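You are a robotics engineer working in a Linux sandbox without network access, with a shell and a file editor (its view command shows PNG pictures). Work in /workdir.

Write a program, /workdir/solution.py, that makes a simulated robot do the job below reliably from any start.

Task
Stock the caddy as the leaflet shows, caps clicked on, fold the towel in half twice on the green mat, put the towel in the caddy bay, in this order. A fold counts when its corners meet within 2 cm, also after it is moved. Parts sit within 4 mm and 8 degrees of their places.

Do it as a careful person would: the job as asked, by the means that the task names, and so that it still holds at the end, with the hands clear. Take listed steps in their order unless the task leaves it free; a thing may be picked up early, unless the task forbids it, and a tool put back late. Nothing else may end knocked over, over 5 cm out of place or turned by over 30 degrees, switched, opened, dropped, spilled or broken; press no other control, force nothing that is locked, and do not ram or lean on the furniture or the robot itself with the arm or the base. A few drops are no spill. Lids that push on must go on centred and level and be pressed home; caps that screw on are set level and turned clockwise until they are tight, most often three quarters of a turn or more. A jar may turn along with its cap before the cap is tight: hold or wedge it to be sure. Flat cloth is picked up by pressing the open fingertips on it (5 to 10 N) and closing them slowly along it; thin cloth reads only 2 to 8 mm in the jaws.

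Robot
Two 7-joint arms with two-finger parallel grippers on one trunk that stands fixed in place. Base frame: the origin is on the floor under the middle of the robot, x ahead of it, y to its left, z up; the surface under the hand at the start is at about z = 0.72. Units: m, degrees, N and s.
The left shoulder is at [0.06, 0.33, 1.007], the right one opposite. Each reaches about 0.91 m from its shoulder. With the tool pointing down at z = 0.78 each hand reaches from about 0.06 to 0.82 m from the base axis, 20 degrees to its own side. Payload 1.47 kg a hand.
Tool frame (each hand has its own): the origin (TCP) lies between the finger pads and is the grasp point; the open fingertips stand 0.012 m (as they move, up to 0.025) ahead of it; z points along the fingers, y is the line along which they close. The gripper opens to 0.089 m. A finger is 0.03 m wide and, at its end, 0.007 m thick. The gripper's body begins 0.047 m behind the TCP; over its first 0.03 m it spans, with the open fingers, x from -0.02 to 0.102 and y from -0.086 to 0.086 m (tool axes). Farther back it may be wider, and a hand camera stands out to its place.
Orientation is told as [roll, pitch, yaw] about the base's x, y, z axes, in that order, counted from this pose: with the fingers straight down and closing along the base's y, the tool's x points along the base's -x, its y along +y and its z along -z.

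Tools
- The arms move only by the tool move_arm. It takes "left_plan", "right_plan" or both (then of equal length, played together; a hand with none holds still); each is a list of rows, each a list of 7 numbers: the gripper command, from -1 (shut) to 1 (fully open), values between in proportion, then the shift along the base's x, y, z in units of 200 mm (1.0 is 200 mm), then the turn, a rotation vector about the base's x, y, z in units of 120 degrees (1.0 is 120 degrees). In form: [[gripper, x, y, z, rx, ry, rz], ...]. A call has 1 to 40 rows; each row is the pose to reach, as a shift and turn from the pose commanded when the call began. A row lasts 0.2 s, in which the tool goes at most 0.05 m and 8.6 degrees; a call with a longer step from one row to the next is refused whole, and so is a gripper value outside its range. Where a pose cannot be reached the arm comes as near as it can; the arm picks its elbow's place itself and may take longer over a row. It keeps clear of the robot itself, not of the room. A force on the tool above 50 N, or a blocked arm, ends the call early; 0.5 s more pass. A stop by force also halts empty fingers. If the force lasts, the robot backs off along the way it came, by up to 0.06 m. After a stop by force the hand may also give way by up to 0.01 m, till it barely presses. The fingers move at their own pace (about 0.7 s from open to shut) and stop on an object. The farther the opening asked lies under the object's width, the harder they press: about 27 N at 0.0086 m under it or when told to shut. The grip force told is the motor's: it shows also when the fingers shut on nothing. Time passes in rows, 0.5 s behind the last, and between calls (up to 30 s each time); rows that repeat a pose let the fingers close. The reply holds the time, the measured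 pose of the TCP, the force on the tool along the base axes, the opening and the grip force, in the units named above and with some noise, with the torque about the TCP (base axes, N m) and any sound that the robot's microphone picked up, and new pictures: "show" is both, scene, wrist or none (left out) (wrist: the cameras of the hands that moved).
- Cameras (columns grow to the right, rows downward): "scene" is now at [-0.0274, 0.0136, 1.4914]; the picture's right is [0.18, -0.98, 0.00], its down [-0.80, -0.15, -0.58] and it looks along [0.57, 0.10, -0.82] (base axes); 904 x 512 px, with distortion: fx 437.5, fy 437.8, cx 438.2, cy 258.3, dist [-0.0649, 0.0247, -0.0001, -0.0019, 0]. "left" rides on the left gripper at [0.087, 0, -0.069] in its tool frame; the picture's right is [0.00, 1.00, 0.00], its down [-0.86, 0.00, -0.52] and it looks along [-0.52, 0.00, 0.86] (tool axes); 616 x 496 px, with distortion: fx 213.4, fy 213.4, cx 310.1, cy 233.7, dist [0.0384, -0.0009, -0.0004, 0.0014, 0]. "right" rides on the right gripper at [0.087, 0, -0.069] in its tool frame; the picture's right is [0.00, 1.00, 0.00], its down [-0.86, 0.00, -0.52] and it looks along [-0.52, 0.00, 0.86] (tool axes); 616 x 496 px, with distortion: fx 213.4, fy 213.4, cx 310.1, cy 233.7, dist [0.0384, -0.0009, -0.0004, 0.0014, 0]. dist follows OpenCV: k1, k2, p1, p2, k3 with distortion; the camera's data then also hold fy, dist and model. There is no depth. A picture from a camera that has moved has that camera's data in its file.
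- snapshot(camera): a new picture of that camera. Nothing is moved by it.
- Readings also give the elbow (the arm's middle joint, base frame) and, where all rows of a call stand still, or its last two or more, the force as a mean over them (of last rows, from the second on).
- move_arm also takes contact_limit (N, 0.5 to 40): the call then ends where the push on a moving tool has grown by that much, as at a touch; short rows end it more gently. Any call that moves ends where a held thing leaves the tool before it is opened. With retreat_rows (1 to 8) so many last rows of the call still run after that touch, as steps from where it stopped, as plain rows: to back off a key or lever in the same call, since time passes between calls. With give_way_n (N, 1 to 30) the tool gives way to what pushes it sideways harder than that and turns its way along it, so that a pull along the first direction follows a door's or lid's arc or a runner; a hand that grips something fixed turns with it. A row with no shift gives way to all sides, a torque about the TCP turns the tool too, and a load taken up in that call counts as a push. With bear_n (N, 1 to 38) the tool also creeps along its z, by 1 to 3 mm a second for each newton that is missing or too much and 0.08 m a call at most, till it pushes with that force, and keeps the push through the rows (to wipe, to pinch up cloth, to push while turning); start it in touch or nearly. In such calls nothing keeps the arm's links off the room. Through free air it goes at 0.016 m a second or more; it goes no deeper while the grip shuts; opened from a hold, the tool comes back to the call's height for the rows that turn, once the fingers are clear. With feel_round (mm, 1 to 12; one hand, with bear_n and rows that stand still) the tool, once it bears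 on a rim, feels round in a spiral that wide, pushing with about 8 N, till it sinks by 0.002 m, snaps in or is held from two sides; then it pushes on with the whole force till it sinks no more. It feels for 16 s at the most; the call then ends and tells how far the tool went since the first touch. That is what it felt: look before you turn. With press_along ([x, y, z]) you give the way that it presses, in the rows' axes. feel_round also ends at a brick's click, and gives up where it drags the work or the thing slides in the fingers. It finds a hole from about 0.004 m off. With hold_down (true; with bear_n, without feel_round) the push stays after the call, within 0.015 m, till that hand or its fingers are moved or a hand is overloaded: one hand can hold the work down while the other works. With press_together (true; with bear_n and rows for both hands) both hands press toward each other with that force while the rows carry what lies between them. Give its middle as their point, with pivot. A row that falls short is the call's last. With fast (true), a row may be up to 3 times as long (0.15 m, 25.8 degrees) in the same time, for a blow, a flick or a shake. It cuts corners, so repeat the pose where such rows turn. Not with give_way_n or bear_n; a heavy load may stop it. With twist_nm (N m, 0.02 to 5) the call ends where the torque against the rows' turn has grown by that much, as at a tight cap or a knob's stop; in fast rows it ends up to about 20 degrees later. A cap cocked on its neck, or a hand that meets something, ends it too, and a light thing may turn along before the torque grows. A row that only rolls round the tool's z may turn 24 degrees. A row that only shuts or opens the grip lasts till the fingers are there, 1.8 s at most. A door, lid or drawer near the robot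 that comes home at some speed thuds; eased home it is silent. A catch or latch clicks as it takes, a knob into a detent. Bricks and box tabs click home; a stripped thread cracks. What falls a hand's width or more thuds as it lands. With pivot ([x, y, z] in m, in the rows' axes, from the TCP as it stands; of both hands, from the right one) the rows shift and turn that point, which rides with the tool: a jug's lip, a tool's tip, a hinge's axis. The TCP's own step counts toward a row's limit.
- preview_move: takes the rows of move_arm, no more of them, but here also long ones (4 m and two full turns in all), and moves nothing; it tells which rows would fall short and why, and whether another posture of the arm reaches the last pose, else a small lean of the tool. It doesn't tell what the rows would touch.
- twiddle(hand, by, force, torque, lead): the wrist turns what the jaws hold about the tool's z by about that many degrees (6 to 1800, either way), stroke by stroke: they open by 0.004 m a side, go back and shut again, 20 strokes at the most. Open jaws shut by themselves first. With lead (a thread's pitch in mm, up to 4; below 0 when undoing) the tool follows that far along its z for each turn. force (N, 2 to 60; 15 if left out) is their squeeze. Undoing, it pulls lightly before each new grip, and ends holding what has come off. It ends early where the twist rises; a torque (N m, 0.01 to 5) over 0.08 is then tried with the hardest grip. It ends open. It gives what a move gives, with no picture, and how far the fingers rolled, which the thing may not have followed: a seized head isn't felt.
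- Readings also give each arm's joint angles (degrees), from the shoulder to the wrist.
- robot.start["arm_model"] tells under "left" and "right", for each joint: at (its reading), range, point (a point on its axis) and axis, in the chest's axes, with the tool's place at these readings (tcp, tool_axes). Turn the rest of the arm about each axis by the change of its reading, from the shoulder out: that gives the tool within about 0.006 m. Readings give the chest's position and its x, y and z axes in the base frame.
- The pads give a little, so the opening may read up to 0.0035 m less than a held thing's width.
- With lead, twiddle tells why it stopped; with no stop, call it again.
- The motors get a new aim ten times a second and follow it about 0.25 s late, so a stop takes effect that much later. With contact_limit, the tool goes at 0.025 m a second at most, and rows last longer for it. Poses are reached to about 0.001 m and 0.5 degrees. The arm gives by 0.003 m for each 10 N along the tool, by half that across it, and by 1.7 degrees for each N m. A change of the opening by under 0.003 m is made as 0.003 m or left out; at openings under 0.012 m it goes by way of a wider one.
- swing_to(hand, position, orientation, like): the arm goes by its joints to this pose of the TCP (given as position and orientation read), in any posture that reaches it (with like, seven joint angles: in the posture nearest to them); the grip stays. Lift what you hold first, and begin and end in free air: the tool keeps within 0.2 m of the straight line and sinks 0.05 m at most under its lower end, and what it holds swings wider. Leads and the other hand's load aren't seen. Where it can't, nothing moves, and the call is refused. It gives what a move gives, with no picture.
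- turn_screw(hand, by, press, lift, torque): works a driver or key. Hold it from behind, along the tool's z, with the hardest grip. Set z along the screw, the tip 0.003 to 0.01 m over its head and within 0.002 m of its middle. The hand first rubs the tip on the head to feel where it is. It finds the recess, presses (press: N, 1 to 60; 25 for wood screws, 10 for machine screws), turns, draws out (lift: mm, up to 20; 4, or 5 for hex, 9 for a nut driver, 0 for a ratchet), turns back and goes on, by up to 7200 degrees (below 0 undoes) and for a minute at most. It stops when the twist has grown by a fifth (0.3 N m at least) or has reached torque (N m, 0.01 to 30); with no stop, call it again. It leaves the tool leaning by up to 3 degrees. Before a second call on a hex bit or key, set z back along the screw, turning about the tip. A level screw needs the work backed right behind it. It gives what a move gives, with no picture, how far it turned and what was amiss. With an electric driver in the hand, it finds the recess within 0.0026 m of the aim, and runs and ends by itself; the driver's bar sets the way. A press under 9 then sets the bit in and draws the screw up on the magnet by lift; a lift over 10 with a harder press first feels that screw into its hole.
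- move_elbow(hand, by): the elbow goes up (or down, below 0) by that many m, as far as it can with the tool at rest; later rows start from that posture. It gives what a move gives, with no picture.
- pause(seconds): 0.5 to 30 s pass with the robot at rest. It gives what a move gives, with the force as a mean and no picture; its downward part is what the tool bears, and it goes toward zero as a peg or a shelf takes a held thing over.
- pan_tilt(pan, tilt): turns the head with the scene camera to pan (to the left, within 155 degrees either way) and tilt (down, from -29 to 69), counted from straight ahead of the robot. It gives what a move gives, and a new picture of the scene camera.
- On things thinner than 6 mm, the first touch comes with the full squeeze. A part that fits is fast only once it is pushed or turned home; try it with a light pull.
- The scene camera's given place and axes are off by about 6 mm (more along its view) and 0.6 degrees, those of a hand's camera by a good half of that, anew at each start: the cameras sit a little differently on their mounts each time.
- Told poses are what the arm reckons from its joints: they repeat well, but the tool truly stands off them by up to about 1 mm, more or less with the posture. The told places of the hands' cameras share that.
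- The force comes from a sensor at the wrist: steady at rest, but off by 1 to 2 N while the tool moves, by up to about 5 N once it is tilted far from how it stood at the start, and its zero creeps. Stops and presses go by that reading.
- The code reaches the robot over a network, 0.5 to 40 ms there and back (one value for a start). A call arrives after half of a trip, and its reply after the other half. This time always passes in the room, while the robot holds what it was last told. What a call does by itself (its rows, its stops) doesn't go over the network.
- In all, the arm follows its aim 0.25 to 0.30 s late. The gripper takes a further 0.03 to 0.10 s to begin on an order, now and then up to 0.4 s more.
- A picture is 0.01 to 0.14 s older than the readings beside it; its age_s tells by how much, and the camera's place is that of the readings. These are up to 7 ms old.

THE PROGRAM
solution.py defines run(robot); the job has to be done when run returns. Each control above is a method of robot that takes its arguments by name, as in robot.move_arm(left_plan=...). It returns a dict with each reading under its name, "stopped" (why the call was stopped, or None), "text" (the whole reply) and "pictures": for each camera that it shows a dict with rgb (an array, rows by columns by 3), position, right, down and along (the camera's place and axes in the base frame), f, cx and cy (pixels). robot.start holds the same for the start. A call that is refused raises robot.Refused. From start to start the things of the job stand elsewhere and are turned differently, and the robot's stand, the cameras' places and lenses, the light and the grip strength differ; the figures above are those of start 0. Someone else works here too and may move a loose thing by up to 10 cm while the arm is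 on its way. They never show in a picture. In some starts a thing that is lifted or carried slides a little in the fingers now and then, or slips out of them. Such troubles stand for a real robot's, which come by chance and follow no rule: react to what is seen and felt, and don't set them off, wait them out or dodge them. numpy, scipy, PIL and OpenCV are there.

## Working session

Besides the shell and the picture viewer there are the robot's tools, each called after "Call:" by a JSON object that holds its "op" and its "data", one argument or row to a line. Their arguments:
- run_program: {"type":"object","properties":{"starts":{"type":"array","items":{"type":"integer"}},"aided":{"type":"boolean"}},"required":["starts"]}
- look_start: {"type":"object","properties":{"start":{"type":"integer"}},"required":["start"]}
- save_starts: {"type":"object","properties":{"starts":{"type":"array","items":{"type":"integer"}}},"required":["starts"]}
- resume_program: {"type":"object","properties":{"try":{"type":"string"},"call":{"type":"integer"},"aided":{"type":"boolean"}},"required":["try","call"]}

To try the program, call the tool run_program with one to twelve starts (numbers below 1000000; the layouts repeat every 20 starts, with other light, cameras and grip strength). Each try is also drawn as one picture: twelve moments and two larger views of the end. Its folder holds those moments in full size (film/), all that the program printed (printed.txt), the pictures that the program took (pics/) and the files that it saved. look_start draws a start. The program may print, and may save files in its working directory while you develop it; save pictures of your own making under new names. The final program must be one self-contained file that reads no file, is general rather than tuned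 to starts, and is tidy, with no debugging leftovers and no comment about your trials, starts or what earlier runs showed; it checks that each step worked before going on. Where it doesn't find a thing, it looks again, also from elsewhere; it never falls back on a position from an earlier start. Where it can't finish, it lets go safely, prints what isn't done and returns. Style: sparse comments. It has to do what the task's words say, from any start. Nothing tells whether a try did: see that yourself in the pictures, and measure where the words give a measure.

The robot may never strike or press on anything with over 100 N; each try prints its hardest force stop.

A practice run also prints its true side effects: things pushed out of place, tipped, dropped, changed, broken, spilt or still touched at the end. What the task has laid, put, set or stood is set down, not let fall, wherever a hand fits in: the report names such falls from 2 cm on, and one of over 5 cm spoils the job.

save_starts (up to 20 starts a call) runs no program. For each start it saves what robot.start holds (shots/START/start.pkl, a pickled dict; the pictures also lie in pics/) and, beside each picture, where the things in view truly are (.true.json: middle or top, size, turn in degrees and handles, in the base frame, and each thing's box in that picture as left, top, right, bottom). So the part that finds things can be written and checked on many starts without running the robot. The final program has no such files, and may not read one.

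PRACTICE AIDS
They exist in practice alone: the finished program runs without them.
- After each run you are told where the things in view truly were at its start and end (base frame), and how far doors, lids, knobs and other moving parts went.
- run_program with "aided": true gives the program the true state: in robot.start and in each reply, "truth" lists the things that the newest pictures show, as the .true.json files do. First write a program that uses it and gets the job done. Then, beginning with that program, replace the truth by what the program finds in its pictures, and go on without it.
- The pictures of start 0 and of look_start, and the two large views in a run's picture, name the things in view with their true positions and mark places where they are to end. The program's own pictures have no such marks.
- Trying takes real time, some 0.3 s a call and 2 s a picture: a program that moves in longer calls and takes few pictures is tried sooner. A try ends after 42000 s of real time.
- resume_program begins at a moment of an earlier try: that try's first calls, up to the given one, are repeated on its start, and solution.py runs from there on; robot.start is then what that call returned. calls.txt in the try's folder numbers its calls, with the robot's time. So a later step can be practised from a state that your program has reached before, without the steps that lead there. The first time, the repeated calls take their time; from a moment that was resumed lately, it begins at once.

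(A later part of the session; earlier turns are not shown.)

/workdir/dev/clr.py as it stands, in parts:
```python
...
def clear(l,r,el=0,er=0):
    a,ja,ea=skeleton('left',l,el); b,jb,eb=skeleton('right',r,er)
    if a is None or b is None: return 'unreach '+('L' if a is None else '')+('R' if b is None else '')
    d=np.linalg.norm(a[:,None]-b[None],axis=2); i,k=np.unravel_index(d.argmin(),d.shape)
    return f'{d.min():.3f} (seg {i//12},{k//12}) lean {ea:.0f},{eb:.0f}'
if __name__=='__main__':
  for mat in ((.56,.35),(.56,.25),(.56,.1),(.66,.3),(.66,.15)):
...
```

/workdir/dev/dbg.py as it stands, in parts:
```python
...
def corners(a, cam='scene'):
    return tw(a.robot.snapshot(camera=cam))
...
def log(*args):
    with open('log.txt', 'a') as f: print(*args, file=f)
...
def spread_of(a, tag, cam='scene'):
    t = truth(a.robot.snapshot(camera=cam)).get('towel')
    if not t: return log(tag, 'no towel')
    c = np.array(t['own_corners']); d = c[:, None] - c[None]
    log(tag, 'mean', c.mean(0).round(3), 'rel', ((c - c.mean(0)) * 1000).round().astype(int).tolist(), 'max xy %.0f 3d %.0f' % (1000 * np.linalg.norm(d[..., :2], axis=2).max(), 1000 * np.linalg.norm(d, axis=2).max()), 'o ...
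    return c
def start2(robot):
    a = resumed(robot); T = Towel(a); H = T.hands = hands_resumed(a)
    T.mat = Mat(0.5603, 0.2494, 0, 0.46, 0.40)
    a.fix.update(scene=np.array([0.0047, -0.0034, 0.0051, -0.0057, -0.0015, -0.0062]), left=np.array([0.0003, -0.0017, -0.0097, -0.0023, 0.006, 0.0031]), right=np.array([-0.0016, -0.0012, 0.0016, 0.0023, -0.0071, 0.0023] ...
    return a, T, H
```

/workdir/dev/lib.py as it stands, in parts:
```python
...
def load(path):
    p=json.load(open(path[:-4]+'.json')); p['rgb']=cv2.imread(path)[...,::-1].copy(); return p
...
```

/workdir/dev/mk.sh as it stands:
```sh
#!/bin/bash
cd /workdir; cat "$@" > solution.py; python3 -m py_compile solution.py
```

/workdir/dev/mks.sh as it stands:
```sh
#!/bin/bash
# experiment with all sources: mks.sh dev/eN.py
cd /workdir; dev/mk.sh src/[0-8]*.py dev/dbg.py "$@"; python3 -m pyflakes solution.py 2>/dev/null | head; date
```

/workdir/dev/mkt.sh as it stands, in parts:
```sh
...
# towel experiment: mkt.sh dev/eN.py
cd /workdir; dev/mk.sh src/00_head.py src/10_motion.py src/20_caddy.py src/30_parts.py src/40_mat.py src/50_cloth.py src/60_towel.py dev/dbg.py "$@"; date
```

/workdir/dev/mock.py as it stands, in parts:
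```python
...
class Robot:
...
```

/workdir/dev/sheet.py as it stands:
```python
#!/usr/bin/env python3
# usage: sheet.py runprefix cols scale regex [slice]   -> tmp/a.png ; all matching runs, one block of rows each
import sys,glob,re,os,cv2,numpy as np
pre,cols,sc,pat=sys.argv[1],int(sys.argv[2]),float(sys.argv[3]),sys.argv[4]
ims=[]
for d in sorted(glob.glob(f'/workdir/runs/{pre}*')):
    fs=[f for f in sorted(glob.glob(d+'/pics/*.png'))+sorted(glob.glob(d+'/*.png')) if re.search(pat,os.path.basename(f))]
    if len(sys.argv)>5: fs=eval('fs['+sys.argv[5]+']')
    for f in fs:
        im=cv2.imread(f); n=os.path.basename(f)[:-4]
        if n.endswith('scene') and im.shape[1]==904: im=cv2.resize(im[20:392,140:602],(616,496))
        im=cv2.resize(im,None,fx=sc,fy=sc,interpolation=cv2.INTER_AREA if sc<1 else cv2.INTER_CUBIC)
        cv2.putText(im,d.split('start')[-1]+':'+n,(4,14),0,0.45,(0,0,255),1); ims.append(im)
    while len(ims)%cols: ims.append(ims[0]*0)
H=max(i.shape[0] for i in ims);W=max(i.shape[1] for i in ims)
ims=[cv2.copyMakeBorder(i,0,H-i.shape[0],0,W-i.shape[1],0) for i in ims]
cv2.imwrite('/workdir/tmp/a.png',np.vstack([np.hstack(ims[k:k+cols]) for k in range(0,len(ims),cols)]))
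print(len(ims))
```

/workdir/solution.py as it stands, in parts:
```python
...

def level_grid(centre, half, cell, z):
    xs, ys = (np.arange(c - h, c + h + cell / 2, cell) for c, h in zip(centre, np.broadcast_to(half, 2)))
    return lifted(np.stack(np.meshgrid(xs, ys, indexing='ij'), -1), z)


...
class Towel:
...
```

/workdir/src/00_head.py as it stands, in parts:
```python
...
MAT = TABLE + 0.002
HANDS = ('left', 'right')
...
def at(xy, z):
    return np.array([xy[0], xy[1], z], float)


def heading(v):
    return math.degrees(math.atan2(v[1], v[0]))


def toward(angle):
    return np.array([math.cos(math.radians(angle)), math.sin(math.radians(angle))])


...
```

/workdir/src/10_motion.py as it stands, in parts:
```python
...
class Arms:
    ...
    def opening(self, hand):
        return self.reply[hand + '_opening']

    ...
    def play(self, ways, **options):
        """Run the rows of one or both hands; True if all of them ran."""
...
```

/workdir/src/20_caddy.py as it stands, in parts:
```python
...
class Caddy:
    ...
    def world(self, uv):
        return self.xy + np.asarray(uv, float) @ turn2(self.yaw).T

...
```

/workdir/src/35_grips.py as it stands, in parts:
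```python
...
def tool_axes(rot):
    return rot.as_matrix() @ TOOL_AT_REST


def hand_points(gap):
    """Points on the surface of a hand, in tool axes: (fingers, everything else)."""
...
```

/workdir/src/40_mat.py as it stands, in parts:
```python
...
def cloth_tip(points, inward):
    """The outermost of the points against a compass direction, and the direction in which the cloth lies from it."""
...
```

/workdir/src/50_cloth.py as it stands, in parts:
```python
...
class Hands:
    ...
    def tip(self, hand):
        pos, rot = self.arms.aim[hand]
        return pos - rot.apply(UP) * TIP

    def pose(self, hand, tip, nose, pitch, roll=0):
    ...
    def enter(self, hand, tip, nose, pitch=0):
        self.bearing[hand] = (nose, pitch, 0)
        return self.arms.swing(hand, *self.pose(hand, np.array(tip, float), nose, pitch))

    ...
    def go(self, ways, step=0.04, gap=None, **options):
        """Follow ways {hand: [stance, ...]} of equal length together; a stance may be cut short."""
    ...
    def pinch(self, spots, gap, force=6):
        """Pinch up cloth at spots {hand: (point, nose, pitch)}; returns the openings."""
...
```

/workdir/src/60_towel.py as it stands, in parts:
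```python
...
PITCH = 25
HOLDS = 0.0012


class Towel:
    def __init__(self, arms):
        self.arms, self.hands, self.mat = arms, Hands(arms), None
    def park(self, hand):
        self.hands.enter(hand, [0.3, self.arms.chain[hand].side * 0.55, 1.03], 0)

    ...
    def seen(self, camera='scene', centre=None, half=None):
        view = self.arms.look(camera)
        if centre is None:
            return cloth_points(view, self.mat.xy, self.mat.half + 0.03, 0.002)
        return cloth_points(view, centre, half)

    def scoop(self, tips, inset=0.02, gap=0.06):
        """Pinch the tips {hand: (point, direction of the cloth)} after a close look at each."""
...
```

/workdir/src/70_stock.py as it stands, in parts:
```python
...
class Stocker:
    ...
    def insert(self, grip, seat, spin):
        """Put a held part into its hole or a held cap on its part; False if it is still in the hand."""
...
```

View /workdir/tmp/a.png

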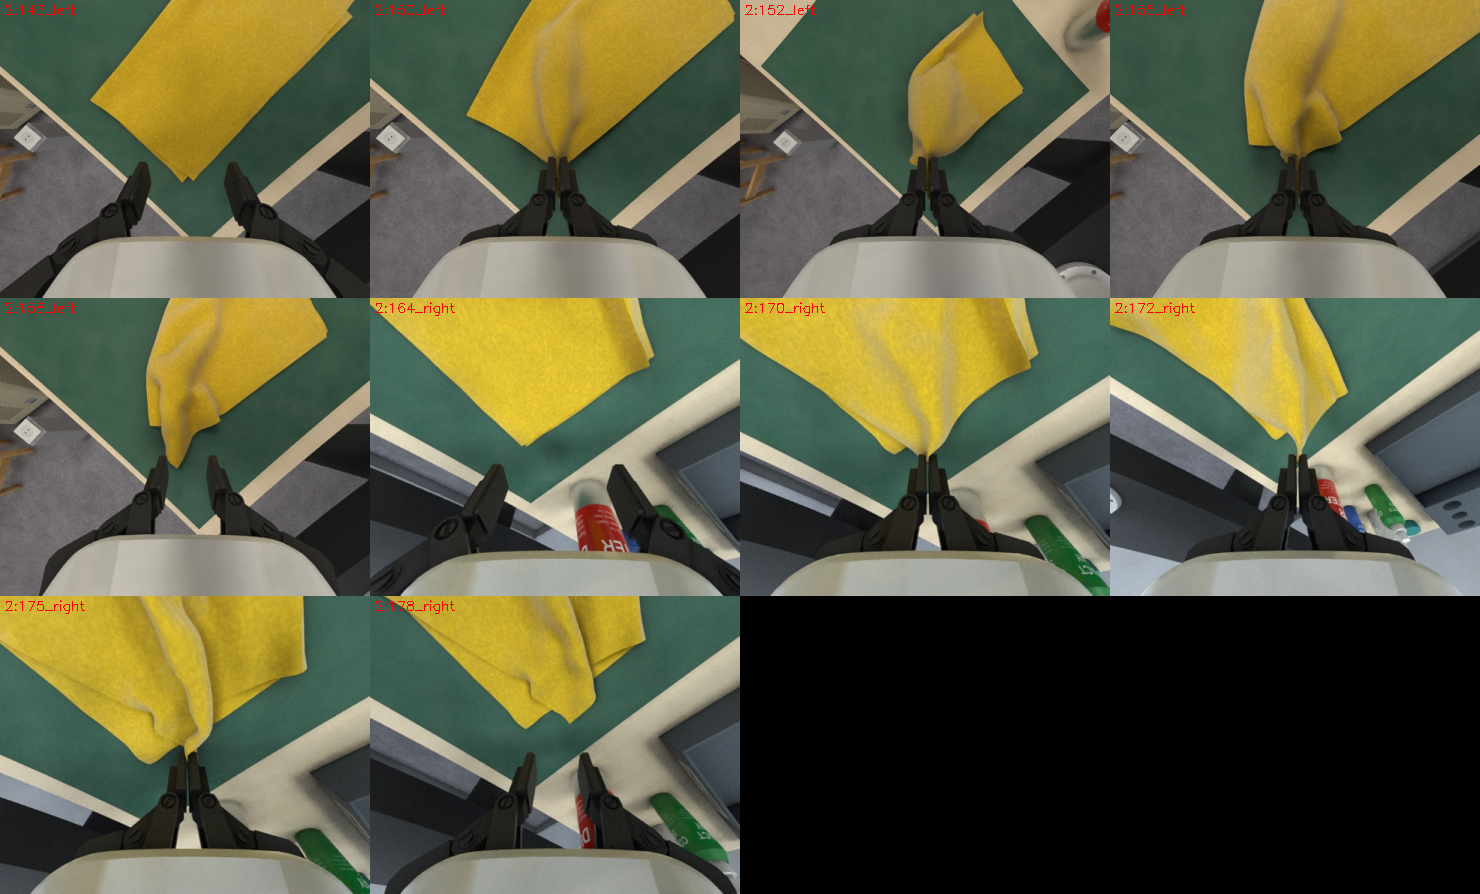

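```bash
cd /workdir && sed -n 1,60p src/35_grips.py
```

```text
# ---------------------------------------------------------------- choosing grips

# Heights over a part's foot at which the fingers may end, best first.
GRIPS = {'can': (0.09, 0.102), 'pot': (0.04, 0.052), 'blue bottle': (0.042, 0.056), 'green bottle': (0.042, 0.056),
         'remover': (0.037, 0.042), 'swab tube': (0.042, 0.058), 'brush': (0.038, 0.058), 'lid': (0.003,),
         'red cap': (0.005, 0.013), 'blue cap': (0.005, 0.013), 'green cap': (0.005, 0.013)}


def finger_reach(gap):
    return math.sqrt(0.05 ** 2 - ((gap - 0.02) / 2) ** 2) - 0.0245


def tool_axes(rot):
    return rot.as_matrix() @ TOOL_AT_REST


def hand_points(gap):
    """Points on the surface of a hand, in tool axes: (fingers, everything else)."""
    tip = finger_reach(gap)
    fingers = [(x, side * (gap / 2 + thick), tip - back) for side in (-1, 1) for x in np.linspace(-0.015, 0.015, 5)
               for back, thick in ((0, 0), (0, 0.007), (0.01, 0.013), (0.02, 0.013), (0.032, 0.013), (0.045, 0.013))]
    elbow = [np.interp(gap, (0, 0.026, 0.05, 0.066, 0.089), values) for values in
             ((0.052, 0.063, 0.074, 0.08, 0.088), (-0.04, -0.047, -0.053, -0.06, -0.071))]
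    link = [*np.linspace((gap / 2 + 0.013, tip - 0.03), elbow, 7), *np.linspace(elbow, (0.051, -0.1), 4)[1:]]
    rest = [(x, side * y, z) for y, z in link for side in (-1, 1) for x in (-0.007, 0.007)]
    rest += [(x, y, -0.047) for x in np.linspace(-0.022, 0.022, 5) for y in np.linspace(-0.051, 0.051, 9)]
    rest += [(side * np.interp(-z, (0.047, 0.11), (0.022, 0.036)), y, z) for side in (-1, 1)
             for y in np.linspace(-0.051, 0.051, 7) for z in np.arange(-0.062, -0.16, -0.015)]
    rest += [(*(0.045 * toward(a)), z) for a in range(0, 360, 30) for z in np.arange(-0.17, -0.27, -0.02)]
    rest += [(x, y, z) for x, z in ((0.05, -0.085), (0.065, -0.08), (0.078, -0.074), (0.09, -0.068), (0.1, -0.068),
                                    (0.111, -0.075), (0.111, -0.09), (0.1, -0.105)) for y in (-0.017, 0, 0.017)]
    return np.array(fingers), np.array(rest)


def room_for(points, bodies, caddy):
    """Least distance of each set of points from the bodies, the caddy and the leaflet that stands behind it."""
    uv = caddy.local(points[..., :2])
    outside = np.linalg.norm(np.maximum(np.abs(uv) - CADDY_HALF, 0), axis=-1)
    inside = np.clip((BAY_HALF - np.abs(uv - BAY)).min(-1), 0, np.maximum(points[..., 2] - CADDY_FLOOR, 0) * 5)
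    room = np.hypot(outside + inside, np.maximum(points[..., 2] - CADDY_TOP, 0) * 2)
    room = np.minimum(room, np.minimum(caddy.xy[0] + 0.2 - points[..., 0], (points[..., 2] - TABLE) * 5))
    middle = points.reshape(-1, 3).mean(0)
    for body in bodies:
        if np.linalg.norm(body.foot[:2] - middle[:2]) < 0.33:
            room = np.minimum(room, body_distance(points, body))
    return room.min(-1)


class Grip:
    """How a part is held: at a pitch to the fingers, which end at a height over its foot and reach depth past its axis."""

    def __init__(self, name, pitch, low, depth=0.012):
        c, s = toward(pitch)
        self.name, self.pitch, self.width = name, pitch, 2 * SHAPES[name].radius
        self.axis = np.array([s, 0, -c])
        height = low + 0.015 * abs(s) + depth * abs(c)
        if abs(pitch) > 60:
            height = SHAPES[name].height - height if abs(pitch) > 100 else SHAPES[name].height * 0.45
```

```bash
cd /workdir && cat >> dev/clr.py <<'EOF'
EOF
python3 - <<'EOF'
import sys; sys.path.insert(0,'/workdir/dev')
from clr import *
def cloud(h,st,gap):
    pos,rot=H.pose(h,np.array(st[0],float),*st[1:]); return pos+np.vstack(hand_points(gap))@tool_axes(rot).T
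def hh(l,r,gl,gr): 
    a,b=cloud('left',l,gl),cloud('right',r,gr); return round(np.linalg.norm(a[:,None]-b[None],axis=2).min(),3), round(min(a[:,2].min(),b[:,2].min())-MAT,3)
e=np.array([.5,.15])
for span in (.126,.096):
  for nl,pl,nr,pr,gl in ((-45,25,45,25,.075),(-45,25,45,40,.075),(-35,25,35,40,.075),(-35,25,20,40,.075),(-35,25,0,25,.075),(-45,35,45,35,0),(-30,35,30,35,0),(-15,25,45,25,0),(-15,25,45,25,.04),(-30,40,45,25,.04)):
    print(span,(nl,pl,nr,pr,gl),hh((at(e+[0,span/2],MAT+.006),nl,pl),(at(e-[0,span/2],MAT+.02),nr,pr),gl,0))
print()
for mat in ((.56,.35),(.56,.1),(.66,.3)):
    m=np.array(mat); c=m+[-.02,0]
    for n,p,roll in ((45,25,0),(45,10,25),(55,15,25),(60,15,30)):
        w=toward(n)*.135; t=toward(n+90)
        print(mat,n,p,roll,[clear((at(c+w+s*t,MAT+z),n-180,p,r),(at(c-w+s*t,MAT+z),n,p,-r)) for s,z,r in ((-.1,.19,0),(0,.09,roll*.7),(.09,.015,roll))])
EOF
```

```text
0.126 (-45, 25, 45, 25, 0.075) (np.float64(0.024), np.float64(0.007))
0.126 (-45, 25, 45, 40, 0.075) (np.float64(0.056), np.float64(0.007))
0.126 (-35, 25, 35, 40, 0.075) (np.float64(0.055), np.float64(0.007))
0.126 (-35, 25, 20, 40, 0.075) (np.float64(0.045), np.float64(0.007))
0.126 (-35, 25, 0, 25, 0.075) (np.float64(0.027), np.float64(0.007))
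0.126 (-45, 35, 45, 35, 0) (np.float64(0.056), np.float64(-0.002))
0.126 (-30, 35, 30, 35, 0) (np.float64(0.063), np.float64(-0.002))
0.126 (-15, 25, 45, 25, 0) (np.float64(0.046), np.float64(0.0))
0.126 (-15, 25, 45, 25, 0.04) (np.float64(0.041), np.float64(0.0))
0.126 (-30, 40, 45, 25, 0.04) (np.float64(0.052), np.float64(-0.003))
0.096 (-45, 25, 45, 25, 0.075) (np.float64(0.008), np.float64(0.007))
0.096 (-45, 25, 45, 40, 0.075) (np.float64(0.032), np.float64(0.007))
0.096 (-35, 25, 35, 40, 0.075) (np.float64(0.028), np.float64(0.007))
0.096 (-35, 25, 20, 40, 0.075) (np.float64(0.017), np.float64(0.007))
0.096 (-35, 25, 0, 25, 0.075) (np.float64(0.007), np.float64(0.007))
0.096 (-45, 35, 45, 35, 0) (np.float64(0.028), np.float64(-0.002))
0.096 (-30, 35, 30, 35, 0) (np.float64(0.034), np.float64(-0.002))
0.096 (-15, 25, 45, 25, 0) (np.float64(0.019), np.float64(0.0))
0.096 (-15, 25, 45, 25, 0.04) (np.float64(0.015), np.float64(0.0))
0.096 (-30, 40, 45, 25, 0.04) (np.float64(0.027), np.float64(-0.003))

(0.56, 0.35) 45 25 0 ['0.287 (seg 1,2) lean 14,0', '0.268 (seg 0,2) lean 0,0', '0.262 (seg 0,2) lean 0,0']
(0.56, 0.35) 45 10 25 ['0.236 (seg 1,2) lean 2,0', 'unreach L', '0.194 (seg 0,1) lean 25,23']
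(0.56, 0.35) 55 15 25 ['0.286 (seg 1,2) lean 4,0', '0.292 (seg 1,2) lean 17,18', 'unreach L']
(0.56, 0.35) 60 15 30 ['0.301 (seg 1,2) lean 2,0', '0.303 (seg 1,2) lean 21,21', '0.232 (seg 0,1) lean 30,30']
(0.56, 0.1) 45 25 0 ['0.333 (seg 3,3) lean 13,0', '0.342 (seg 3,3) lean 0,0', 'unreach R']
(0.56, 0.1) 45 10 25 ['0.296 (seg 3,3) lean 6,0', '0.300 (seg 3,3) lean 18,18', 'unreach L']
(0.56, 0.1) 55 15 25 ['0.312 (seg 3,3) lean 3,0', '0.314 (seg 3,3) lean 17,18', 'unreach L']
(0.56, 0.1) 60 15 30 ['0.314 (seg 3,3) lean 0,0', '0.314 (seg 3,3) lean 21,21', '0.314 (seg 3,3) lean 30,30']
(0.66, 0.3) 45 25 0 ['0.303 (seg 1,2) lean 33,0', '0.294 (seg 1,2) lean 17,0', '0.288 (seg 1,2) lean 6,0']
(0.66, 0.3) 45 10 25 ['0.246 (seg 1,2) lean 22,1', '0.245 (seg 1,2) lean 18,18', 'unreach L']
(0.66, 0.3) 55 15 25 ['0.295 (seg 3,3) lean 23,1', '0.297 (seg 1,2) lean 17,18', 'unreach L']
(0.66, 0.3) 60 15 30 ['0.302 (seg 3,3) lean 21,4', '0.311 (seg 1,2) lean 21,21', 'unreach L']
```

```bash
cd /workdir && python3 - <<'EOF'
p='src/60_towel.py'; s=open(p).read()
s+='''
    def abreast(self, middle, across, span, height, splay, pitch=(PITCH, PITCH)):
        """Stances of two hands that hold an edge; across points to the left one, and each nose is turned by its
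        splay from straight ahead toward the other hand."""
        return {h: (at(middle + side * toward(across) * span / 2, MAT + height), across - 90 - side * turn, tilt, 0)
                for h, side, turn, tilt in zip(HANDS, (1, -1), splay, pitch)}

    def both(self, stances, **options):
        return self.hands.go({h: [stance[h] for stance in stances] for h in HANDS}, **options)

    def span(self):
        return np.linalg.norm(self.hands.tip('left') - self.hands.tip('right'))

    def let_go(self, hands, gap):
        """Open, and draw the fingers back along the pinched ridge."""
        self.arms.play({h: [(*self.arms.aim[h], gap)] for h in hands})
        self.hands.go({h: [(self.hands.tip(h) + at(-back * toward(self.hands.bearing[h][0]), up),)
                           for back, up in ((0.015, 0.012), (0.03, 0.07))] for h in hands}, step=0.02)

    def fold_once(self):
        """Pinch the middles of the side edges, so that the halves hang together, and lay them down."""
        arms, hands, mat = self.arms, self.hands, self.mat
        points = self.seen()
        corners_ = {h: cloth_tip(points, -45 * side)[0] for h, side in zip(HANDS, (1, -1))}
        half = 0.18 if np.linalg.norm(corners_['left'] - corners_['right']) < 0.33 else 0.15
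        ends = {}
        for hand, side in zip(HANDS, (1, -1)):
            ring = points[np.abs(np.linalg.norm(points - corners_[hand], axis=1) - half - 0.001) < 0.002]
            ends[hand] = ring[np.argsort(side * ring[:, 1])[-3:]].mean(0)
        across = heading(ends['left'] - ends['right'])
        log('fold 1', corners_, ends, across)
        spots = {h: (ends[h] - side * 0.007 * toward(across), across - 90 - 90 * side, PITCH) for h, side in zip(HANDS, (1, -1))}
        for hand, (point, nose, pitch) in spots.items():
            hands.enter(hand, at(point - 0.03 * toward(nose), 0.9), nose, pitch)
        log(hands.pinch(spots, 0.05)); corners(arms)
        middle, span = (ends['left'] + ends['right']) / 2, self.span() - 0.004
        way = toward(ACROSS + 90)
        start = mat.world([-0.03, 0.0]) - (half / 2 + 0.02) * way
        hang = half - 0.02
        self.both([self.abreast(middle, across, span, 0.12, (90, 90)),
                   self.abreast(start - 0.015 * way, ACROSS, span, hang + 0.045, (90, 90))], step=0.03)
        self.both([self.abreast(start - 0.015 * way, ACROSS, span + 0.06, hang + 0.045, (90, 90))], step=0.005, contact_limit=1.5)
        span = self.span() - 0.003
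        log('span', span); corners(arms)
        self.both([self.abreast(start + s * way, ACROSS, span, z, (90, 90)) for s, z in
                   ((0, hang), (0.03, hang - 0.025), (hang + 0.005, 0.025), (hang + 0.015, 0.013))], step=0.02)
        corners(arms)
        self.let_go(HANDS, 0.022)
        hands.go({h: [(at(hands.tip(h), 0.92),)] for h in HANDS})
        for hand in HANDS:
            hands.park(hand)
        corners(arms)

    def fold_twice(self):
        arms, hands, mat = self.arms, self.hands, self.mat
        points = self.seen()
        tips = {'right': cloth_tip(points, ACROSS + 45), 'left': cloth_tip(points, ACROSS - 45)}
        hands.enter('right', at(tips['right'][0], 0.95), tips['right'][1], PITCH)
        self.scoop({'right': tips['right']}, INSET, 0.075); corners(arms, 'right')
        hands.go({'right': [(hands.tip('right') + at(0.008 * toward(ACROSS + 90), -0.01), hands.bearing['right'][0], 40)]})
        hands.enter('left', at(tips['left'][0] - 0.03 * toward(tips['left'][1]), 0.92), tips['left'][1], PITCH)
        self.scoop({'left': tips['left']}, INSET, 0.075); corners(arms, 'left')
        middle, span = (hands.tip('left') + hands.tip('right'))[:2] / 2, self.span()
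        log('span0', span)
        form = ((30, 45), (35, PITCH))
        way = toward(AHEAD)
        start = mat.world([-0.17, -0.05])
        self.both([self.abreast(middle + 0.05 * toward(ACROSS), ACROSS + 90, span, 0.15, *form),
                   self.abreast(middle + 0.08 * toward(ACROSS), ACROSS + 80, span, 0.3, *form),
                   self.abreast(start - 0.015 * way, AHEAD + 90, span, 0.32, *form)], step=0.03)
        self.both([self.abreast(start - 0.015 * way, AHEAD + 90, span + 0.05, 0.32, *form)], step=0.005, contact_limit=1.5)
        span = self.span() - 0.003
        log('span', span, arms.opening('left'), arms.opening('right')); corners(arms)
        self.both([self.abreast(start + s * way, AHEAD + 90, span, z, *form) for s, z in
                   ((0, 0.275), (0.03, 0.25), (0.19, 0.125))], step=0.02)
        c = corners(arms); corners(arms, 'left'); corners(arms, 'right')
        corner = c[np.argsort(c[:, 2])[:2], :2].mean(0)
        end = corner + (INSET + 0.0136) * toward(AHEAD + 45) + span / 2 * toward(AHEAD + 90)
        self.both([self.abreast(end + s * way, AHEAD + 90, span, z, *form) for s, z in
                   ((0.12, 0.122), (0.065, 0.103), (0.02, 0.058), (0.003, 0.025), (0, 0.014))], step=0.02)
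        spread_of(arms, 'placed', 'right')
        self.let_go(HANDS, 0.03)
        spread_of(arms, 'free', 'right')
        hands.go({h: [(at(hands.tip(h), 0.92),)] for h in HANDS})
        for hand in HANDS:
            hands.park(hand)
        spread_of(arms, 'parked')
'''
s=s.replace("HOLDS = 0.0012\n","HOLDS = 0.0012\nINSET = 0.025\nACROSS = 60\nAHEAD = -10\n")
open(p,'w').write(s)
EOF
cat > dev/e18.py <<'EOF'

def run(robot):
    a, T, H = start2(robot)
    T.fold_once()
    T.fold_twice()
EOF
dev/mks.sh dev/e18.py; cat dev/mock.py
```

```text
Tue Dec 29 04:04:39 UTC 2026
# replays the pictures of a finished run against solution.py with ideal kinematics, to catch crashes offline
import sys,glob,json,pickle,cv2,numpy as np,os,runpy
from scipy.spatial.transform import Rotation as Rot
d=glob.glob(f'/workdir/runs/{sys.argv[1]}*')[0]; k=int(d.split('start')[-1])%20
class Robot:
    class Refused(Exception): pass
    def __init__(s):
        s.start=pickle.load(open(f'/workdir/shots/{k}/start.pkl','rb')); s.r=dict(s.start); s.r['stopped']=None
        s.pics=[f for f in sorted(glob.glob(d+'/pics/*.png')) if not os.path.basename(f).startswith('000_')]
        s.shots=pickle.load(open(d+'/shots.pkl','rb')); s.n=0
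    def snapshot(s,camera):
        f=s.pics[s.n]; p=json.load(open(f[:-4]+'.json')); p['rgb']=cv2.imread(f)[...,::-1].copy(); s.n+=1
        return {'pictures':{camera:p},'truth':list(s.shots[s.n-1]['truth'].values())}
    def swing_to(s,hand,position,orientation,like=None):
        s.r=dict(s.r,text=''); s.r[hand+'_position']=position; s.r[hand+'_orientation']=orientation; return s.r
    def pause(s,seconds): return s.r
    def move_arm(s,**kw):
        s.r=dict(s.r,text='',time_s=s.r['time_s']+1)
        for h in ('left','right'):
            if h+'_plan' in kw:
                P=np.array(kw[h+'_plan']); assert 1<=len(P)<=40 and np.abs(P[:,0]).max()<=1
                Q=np.vstack([np.zeros(7),P]); assert np.linalg.norm(np.diff(Q[:,1:4],axis=0),axis=1).max()<=0.25001
                R=Rot.from_rotvec(np.radians(Q[:,4:]*120)); assert np.degrees((R[1:]*R[:-1].inv()).magnitude()).max()<=8.6
                s.r[h+'_position']=(np.array(s.r[h+'_position'])+P[-1,1:4]*0.2).tolist()
                s.r[h+'_orientation']=(R[-1]*Rot.from_euler('xyz',s.r[h+'_orientation'],degrees=True)).as_euler('xyz',degrees=True).tolist()
                g=(P[-1,0]+1)/2*0.089; old=s.r[h+'_opening']
                s.r[h+'_opening']=g+0.009 if abs(old-g-0.019)<1e-4 else old if abs(old-g-0.009)<1e-4 else g
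        return s.r
os.chdir('/workdir/tmp'); open('log.txt','w')
runpy.run_path('/workdir/solution.py')['run'](Robot())
```

```bash
cd /workdir && cat > dev/dry.py <<'EOF'
# kinematic dry run: load solution.py, fake robot, Towel.seen replaced by a given rectangle
import sys,glob,json,pickle,cv2,numpy as np,os,runpy
from scipy.spatial.transform import Rotation as Rot
src=open('/workdir/dev/mock.py').read()
exec(src[src.index('class Robot'):src.index("os.chdir")])
class Dry(Robot):
    def __init__(s,k=2):
        s.start=pickle.load(open(f'/workdir/shots/{k}/start.pkl','rb')); s.r=dict(s.start); s.r['stopped']=None; s.n=0
    def snapshot(s,camera):
        return {'pictures':{camera:s.start['pictures'][camera]},'truth':[dict(name='towel',own_corners=[[.4,.1,.72],[.4,.11,.72],[.5,.2,.8],[.5,.3,.8]],lies_open=1,top_z=.8)]}
    def move_arm(s,**kw):
        r=Robot.move_arm(s,**kw)
        for h in ('left','right'):
            if r[h+'_opening']<0.002: r[h+'_opening']=0.003
        return r
os.chdir('/workdir/tmp'); open('log.txt','w')
G={'__name__':'sol'}; exec(compile(open('/workdir/solution.py').read(),'solution.py','exec'),G)
def rect(c,size,yaw):
    g=G['level_grid']((0,0),np.array(size)/2,0.002,0)[...,:2].reshape(-1,2)
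    P=np.array(c)+g@G['turn2'](yaw).T
    G['Towel'].seen=lambda self,camera='scene',centre=None,half=None: P if centre is None else np.repeat(P[(np.abs(P-centre)<half).all(1)],4,0)
EOF
python3 - <<'EOF'
exec(open('/workdir/dev/dry.py').read())
a,T,H=G['start2'](Dry()); rect((.52,.25),(.36,.30),0); T.fold_once(); rect((.53,.25),(.30,.18),60); T.fold_twice()
print(open('log.txt').read()[:1500])
EOF
```

```text
fold 1 {'left': array([0.34, 0.4 ]), 'right': array([0.34, 0.1 ])} {'left': array([0.52133333, 0.39933333]), 'right': array([0.52133333, 0.10066667])} 90.0
 up l t5.0 z0.7899969686020267 F[0.0, 0.0, 0.0] o0.003 g0.0 ['']
 up r t5.0 z0.7899969686020267 F[0.0, 0.0, 0.0] o0.003 g0.1 ['']
{'left': 0.003, 'right': 0.003}
   towel [[0.4, 0.1, 0.72], [0.4, 0.11, 0.72], [0.5, 0.2, 0.8], [0.5, 0.3, 0.8]] open 1 top 0.8 sides [0.237 0.01  0.157 0.1  ]
span 0.31047743305556746
   towel [[0.4, 0.1, 0.72], [0.4, 0.11, 0.72], [0.5, 0.2, 0.8], [0.5, 0.3, 0.8]] open 1 top 0.8 sides [0.237 0.01  0.157 0.1  ]
   towel [[0.4, 0.1, 0.72], [0.4, 0.11, 0.72], [0.5, 0.2, 0.8], [0.5, 0.3, 0.8]] open 1 top 0.8 sides [0.237 0.01  0.157 0.1  ]
   towel [[0.4, 0.1, 0.72], [0.4, 0.11, 0.72], [0.5, 0.2, 0.8], [0.5, 0.3, 0.8]] open 1 top 0.8 sides [0.237 0.01  0.157 0.1  ]
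scoop right [0.533 0.075] 105 from (array([0.53294229, 0.07509619]), np.float64(104.99999999999963))
 up r t17.0 z0.7899969686020267 F[0.0, 0.0, 0.0] o0.003 g0.1 ['']
   towel [[0.4, 0.1, 0.72], [0.4, 0.11, 0.72], [0.5, 0.2, 0.8], [0.5, 0.3, 0.8]] open 1 top 0.8 sides [0.237 0.01  0.157 0.1  ]
scoop left [0.377 0.165] 15 from (array([0.37705771, 0.16509619]), np.float64(15.000000000000028))
 up l t24.0 z0.7899969686020267 F[0.0, 0.0, 0.0] o0.003 g0.0 ['']
   towel [[0.4, 0.1, 0.72], [0.4, 0.11, 0.72], [0.5, 0.2, 0.8], [0.5, 0.3, 0.8]] open 1 top 0.8 sides [0.237 0.01  0.157 0.1  ]
span0 0.11784402570139088
span 0.16484402570139087 0.003 
```

Call:
{"op": "resume_program", "data": {
  "try": "013_start2",
  "call": 84,
  "aided": true
}}

```text
start 2: the program ran to its end; ended at 247 s after 56 calls; force stops 0; side effects: none; picture: runs/025_start2/film.png
truly, at the start (base frame, m): cleaning caddy middle [0.645, -0.17, 0.738], turned -88.0 degrees; air duster can middle [0.42, 0.004, 0.8], turned -12.0 degrees; wipes pot middle [0.436, -0.22, 0.761], turned 5.0 degrees; blue spray bottle middle [0.393, -0.152, 0.772], turned -2.0 degrees; green spray bottle middle [0.479, -0.127, 0.772], turned -2.0 degrees; swab tube middle [0.351, -0.301, 0.759], turned 92.0 degrees; keyboard brush middle [0.384, -0.356, 0.76], turned -135.0 degrees; label remover bottle middle [0.39, -0.065, 0.757], turned 38.0 degrees; blue spray cap middle [0.34, -0.101, 0.733], turned 177.0 degrees; green spray cap middle [0.37, -0.242, 0.733], turned -146.0 degrees; red spray cap middle [0.327, -0.353, 0.733], turned -12.0 degrees; teal pot lid middle [0.472, -0.326, 0.728], turned -70.0 degrees; towel middle [0.505, 0.295, 0.74], its own corners [[0.535, 0.346,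 0.723], [0.598, 0.261, 0.76], [0.581, 0.204, 0.723], [0.371, 0.29, 0.723]], 30% lying open; green mat top [0.56, 0.25, 0.722], turned -90.0 degrees; caddy bay top [0.643, -0.1, 0.725], turned -88.0 degrees
truly, at the end (base frame, m): cleaning caddy middle [0.649, -0.176, 0.738], turned -90.0 degrees; air duster can middle [0.42, 0.004, 0.8], turned -12.0 degrees; wipes pot middle [0.436, -0.22, 0.761], turned 5.0 degrees; blue spray bottle middle [0.393, -0.152, 0.772], turned -2.0 degrees; green spray bottle middle [0.479, -0.127, 0.772], turned -2.0 degrees; swab tube middle [0.351, -0.301, 0.759], turned 92.0 degrees; keyboard brush middle [0.384, -0.356, 0.76], turned -135.0 degrees; label remover bottle middle [0.39, -0.065, 0.757], turned 38.0 degrees; blue spray cap middle [0.34, -0.101, 0.733], turned 177.0 degrees; green spray cap middle [0.37, -0.242, 0.733], turned -146.0 degrees; red spray cap middle [0.327, -0.353, 0.733], turned -12.0 degrees; teal pot lid middle [0.472, -0.326, 0.728], turned -70.0 degrees; towel middle [0.491, 0.19, 0.736], its own corners [[0.417, 0.114, 0.731], [0.418, 0.137, 0.74], [0.416, 0.13, 0.729], [0.403, 0.142, 0.723]], 21% lying open; caddy bay top [0.649, -0.106, 0.725], turned -90.0 degrees
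```

```bash
cd /workdir; cut -c1-230 runs/025_start2/log.txt; python3 dev/sheet.py 025 4 0.6 '^1.*(scene|left|right)' -16:
```

```text
fold 1 {'left': array([0.35467686, 0.38996918]), 'right': array([0.3443, 0.0974])} {'left': array([0.53496667, 0.37806667]), 'right': array([0.52563333, 0.09806667])} 88.0908475670036
 up l t170.4 z0.7861 F[0.7, 0.9, 1.4] o0.0024 g23.6 
 up r t170.4 z0.7814 F[-0.3, 0.3, 0.2] o0.0035 g2.6 
{'left': 0.0024, 'right': 0.0035}
   towel [[0.686, 0.382, 0.723], [0.668, 0.089, 0.733], [0.384, 0.085, 0.723], [0.376, 0.384, 0.723]] open 0.86 top 0.773 sides [0.31  0.294 0.284 0.299]
span 0.2528345974603293
   towel [[0.707, 0.303, 0.762], [0.586, 0.048, 0.788], [0.567, 0.054, 0.77], [0.713, 0.313, 0.76]] open 0.11 top 0.94 sides [0.012 0.283 0.027 0.297]
   towel [[0.684, 0.322, 0.729], [0.522, 0.077, 0.734], [0.526, 0.075, 0.726], [0.685, 0.328, 0.728]] open 0.49 top 0.747 sides [0.006 0.294 0.009 0.299]
   towel [[0.684, 0.322, 0.728], [0.523, 0.077, 0.734], [0.526, 0.075, 0.725], [0.685, 0.328, 0.727]] open 0.51 top 0.734 sides [0.006 0.293 0.01  0.299]
scoop right [0.524 0.075] 100 from (array([0.52372151, 0.0772964 ]), np.float64(98.30262594860318))
 up r t205.9 z0.7841 F[-0.6, -0.2, 0.0] o0.0048 g5.1 
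   towel [[0.682, 0.297, 0.727], [0.524, 0.085, 0.765], [0.516, 0.08, 0.755], [0.684, 0.309, 0.727]] open 0.45 top 0.769 sides [0.012 0.267 0.014 0.285]
scoop left [0.395 0.149] 26 from (array([0.38398817, 0.16874634]), np.float64(12.170970678694829))
 up l t224.2 z0.7846 F[-1.4, 0.5, 0.0] o0.0035 g6.0 
   towel [[0.679, 0.299, 0.728], [0.518, 0.089, 0.747], [0.509, 0.086, 0.737], [0.681, 0.31, 0.728]] open 0.41 top 0.772 sides [0.011 0.265 0.014 0.283]
span0 0.09606724974120434
span 0.10054062721174566 0.0035 0.0048
   towel [[0.367, 0.118, 0.793], [0.345, 0.132, 1.048], [0.336, 0.138, 1.038], [0.382, 0.136, 0.782]] open 0.09 top 1.049 sides [0.026 0.256 0.015 0.26 ]
   towel [[0.416, 0.115, 0.732], [0.548, 0.098, 0.852], [0.539, 0.103, 0.842], [0.405, 0.14, 0.723]] open 0.26 top 0.856 sides [0.029 0.179 0.014 0.183]
   towel [[0.416, 0.115, 0.732], [0.547, 0.098, 0.852], [0.538, 0.103, 0.842], [0.405, 0.14, 0.723]] open 0.26 top 0.856 sides [0.029 0.178 0.014 0.182]
   towel [[0.416, 0.115, 0.732], [0.547, 0.098, 0.852], [0.538, 0.103, 0.842], [0.405, 0.14, 0.723]] open 0.26 top 0.856 sides [0.029 0.178 0.014 0.182]
placed mean [0.413 0.13  0.731] rel [[3, -16, -3], [7, -1, 10], [-1, 6, 0], [-10, 11, -8]] max xy 31 3d 31 open 0.2 top 0.771 o 0.0035 0.0044
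free mean [0.414 0.131 0.731] rel [[4, -17, 0], [5, 6, 9], [3, -1, -2], [-10, 11, -8]] max xy 31 3d 32 open 0.21 top 0.769 o 0.0297 0.0297
parked mean [0.414 0.131 0.731] rel [[4, -17, 0], [5, 6, 9], [3, -1, -2], [-10, 11, -8]] max xy 31 3d 32 open 0.21 top 0.769 o 0.0297 0.0297
16
```

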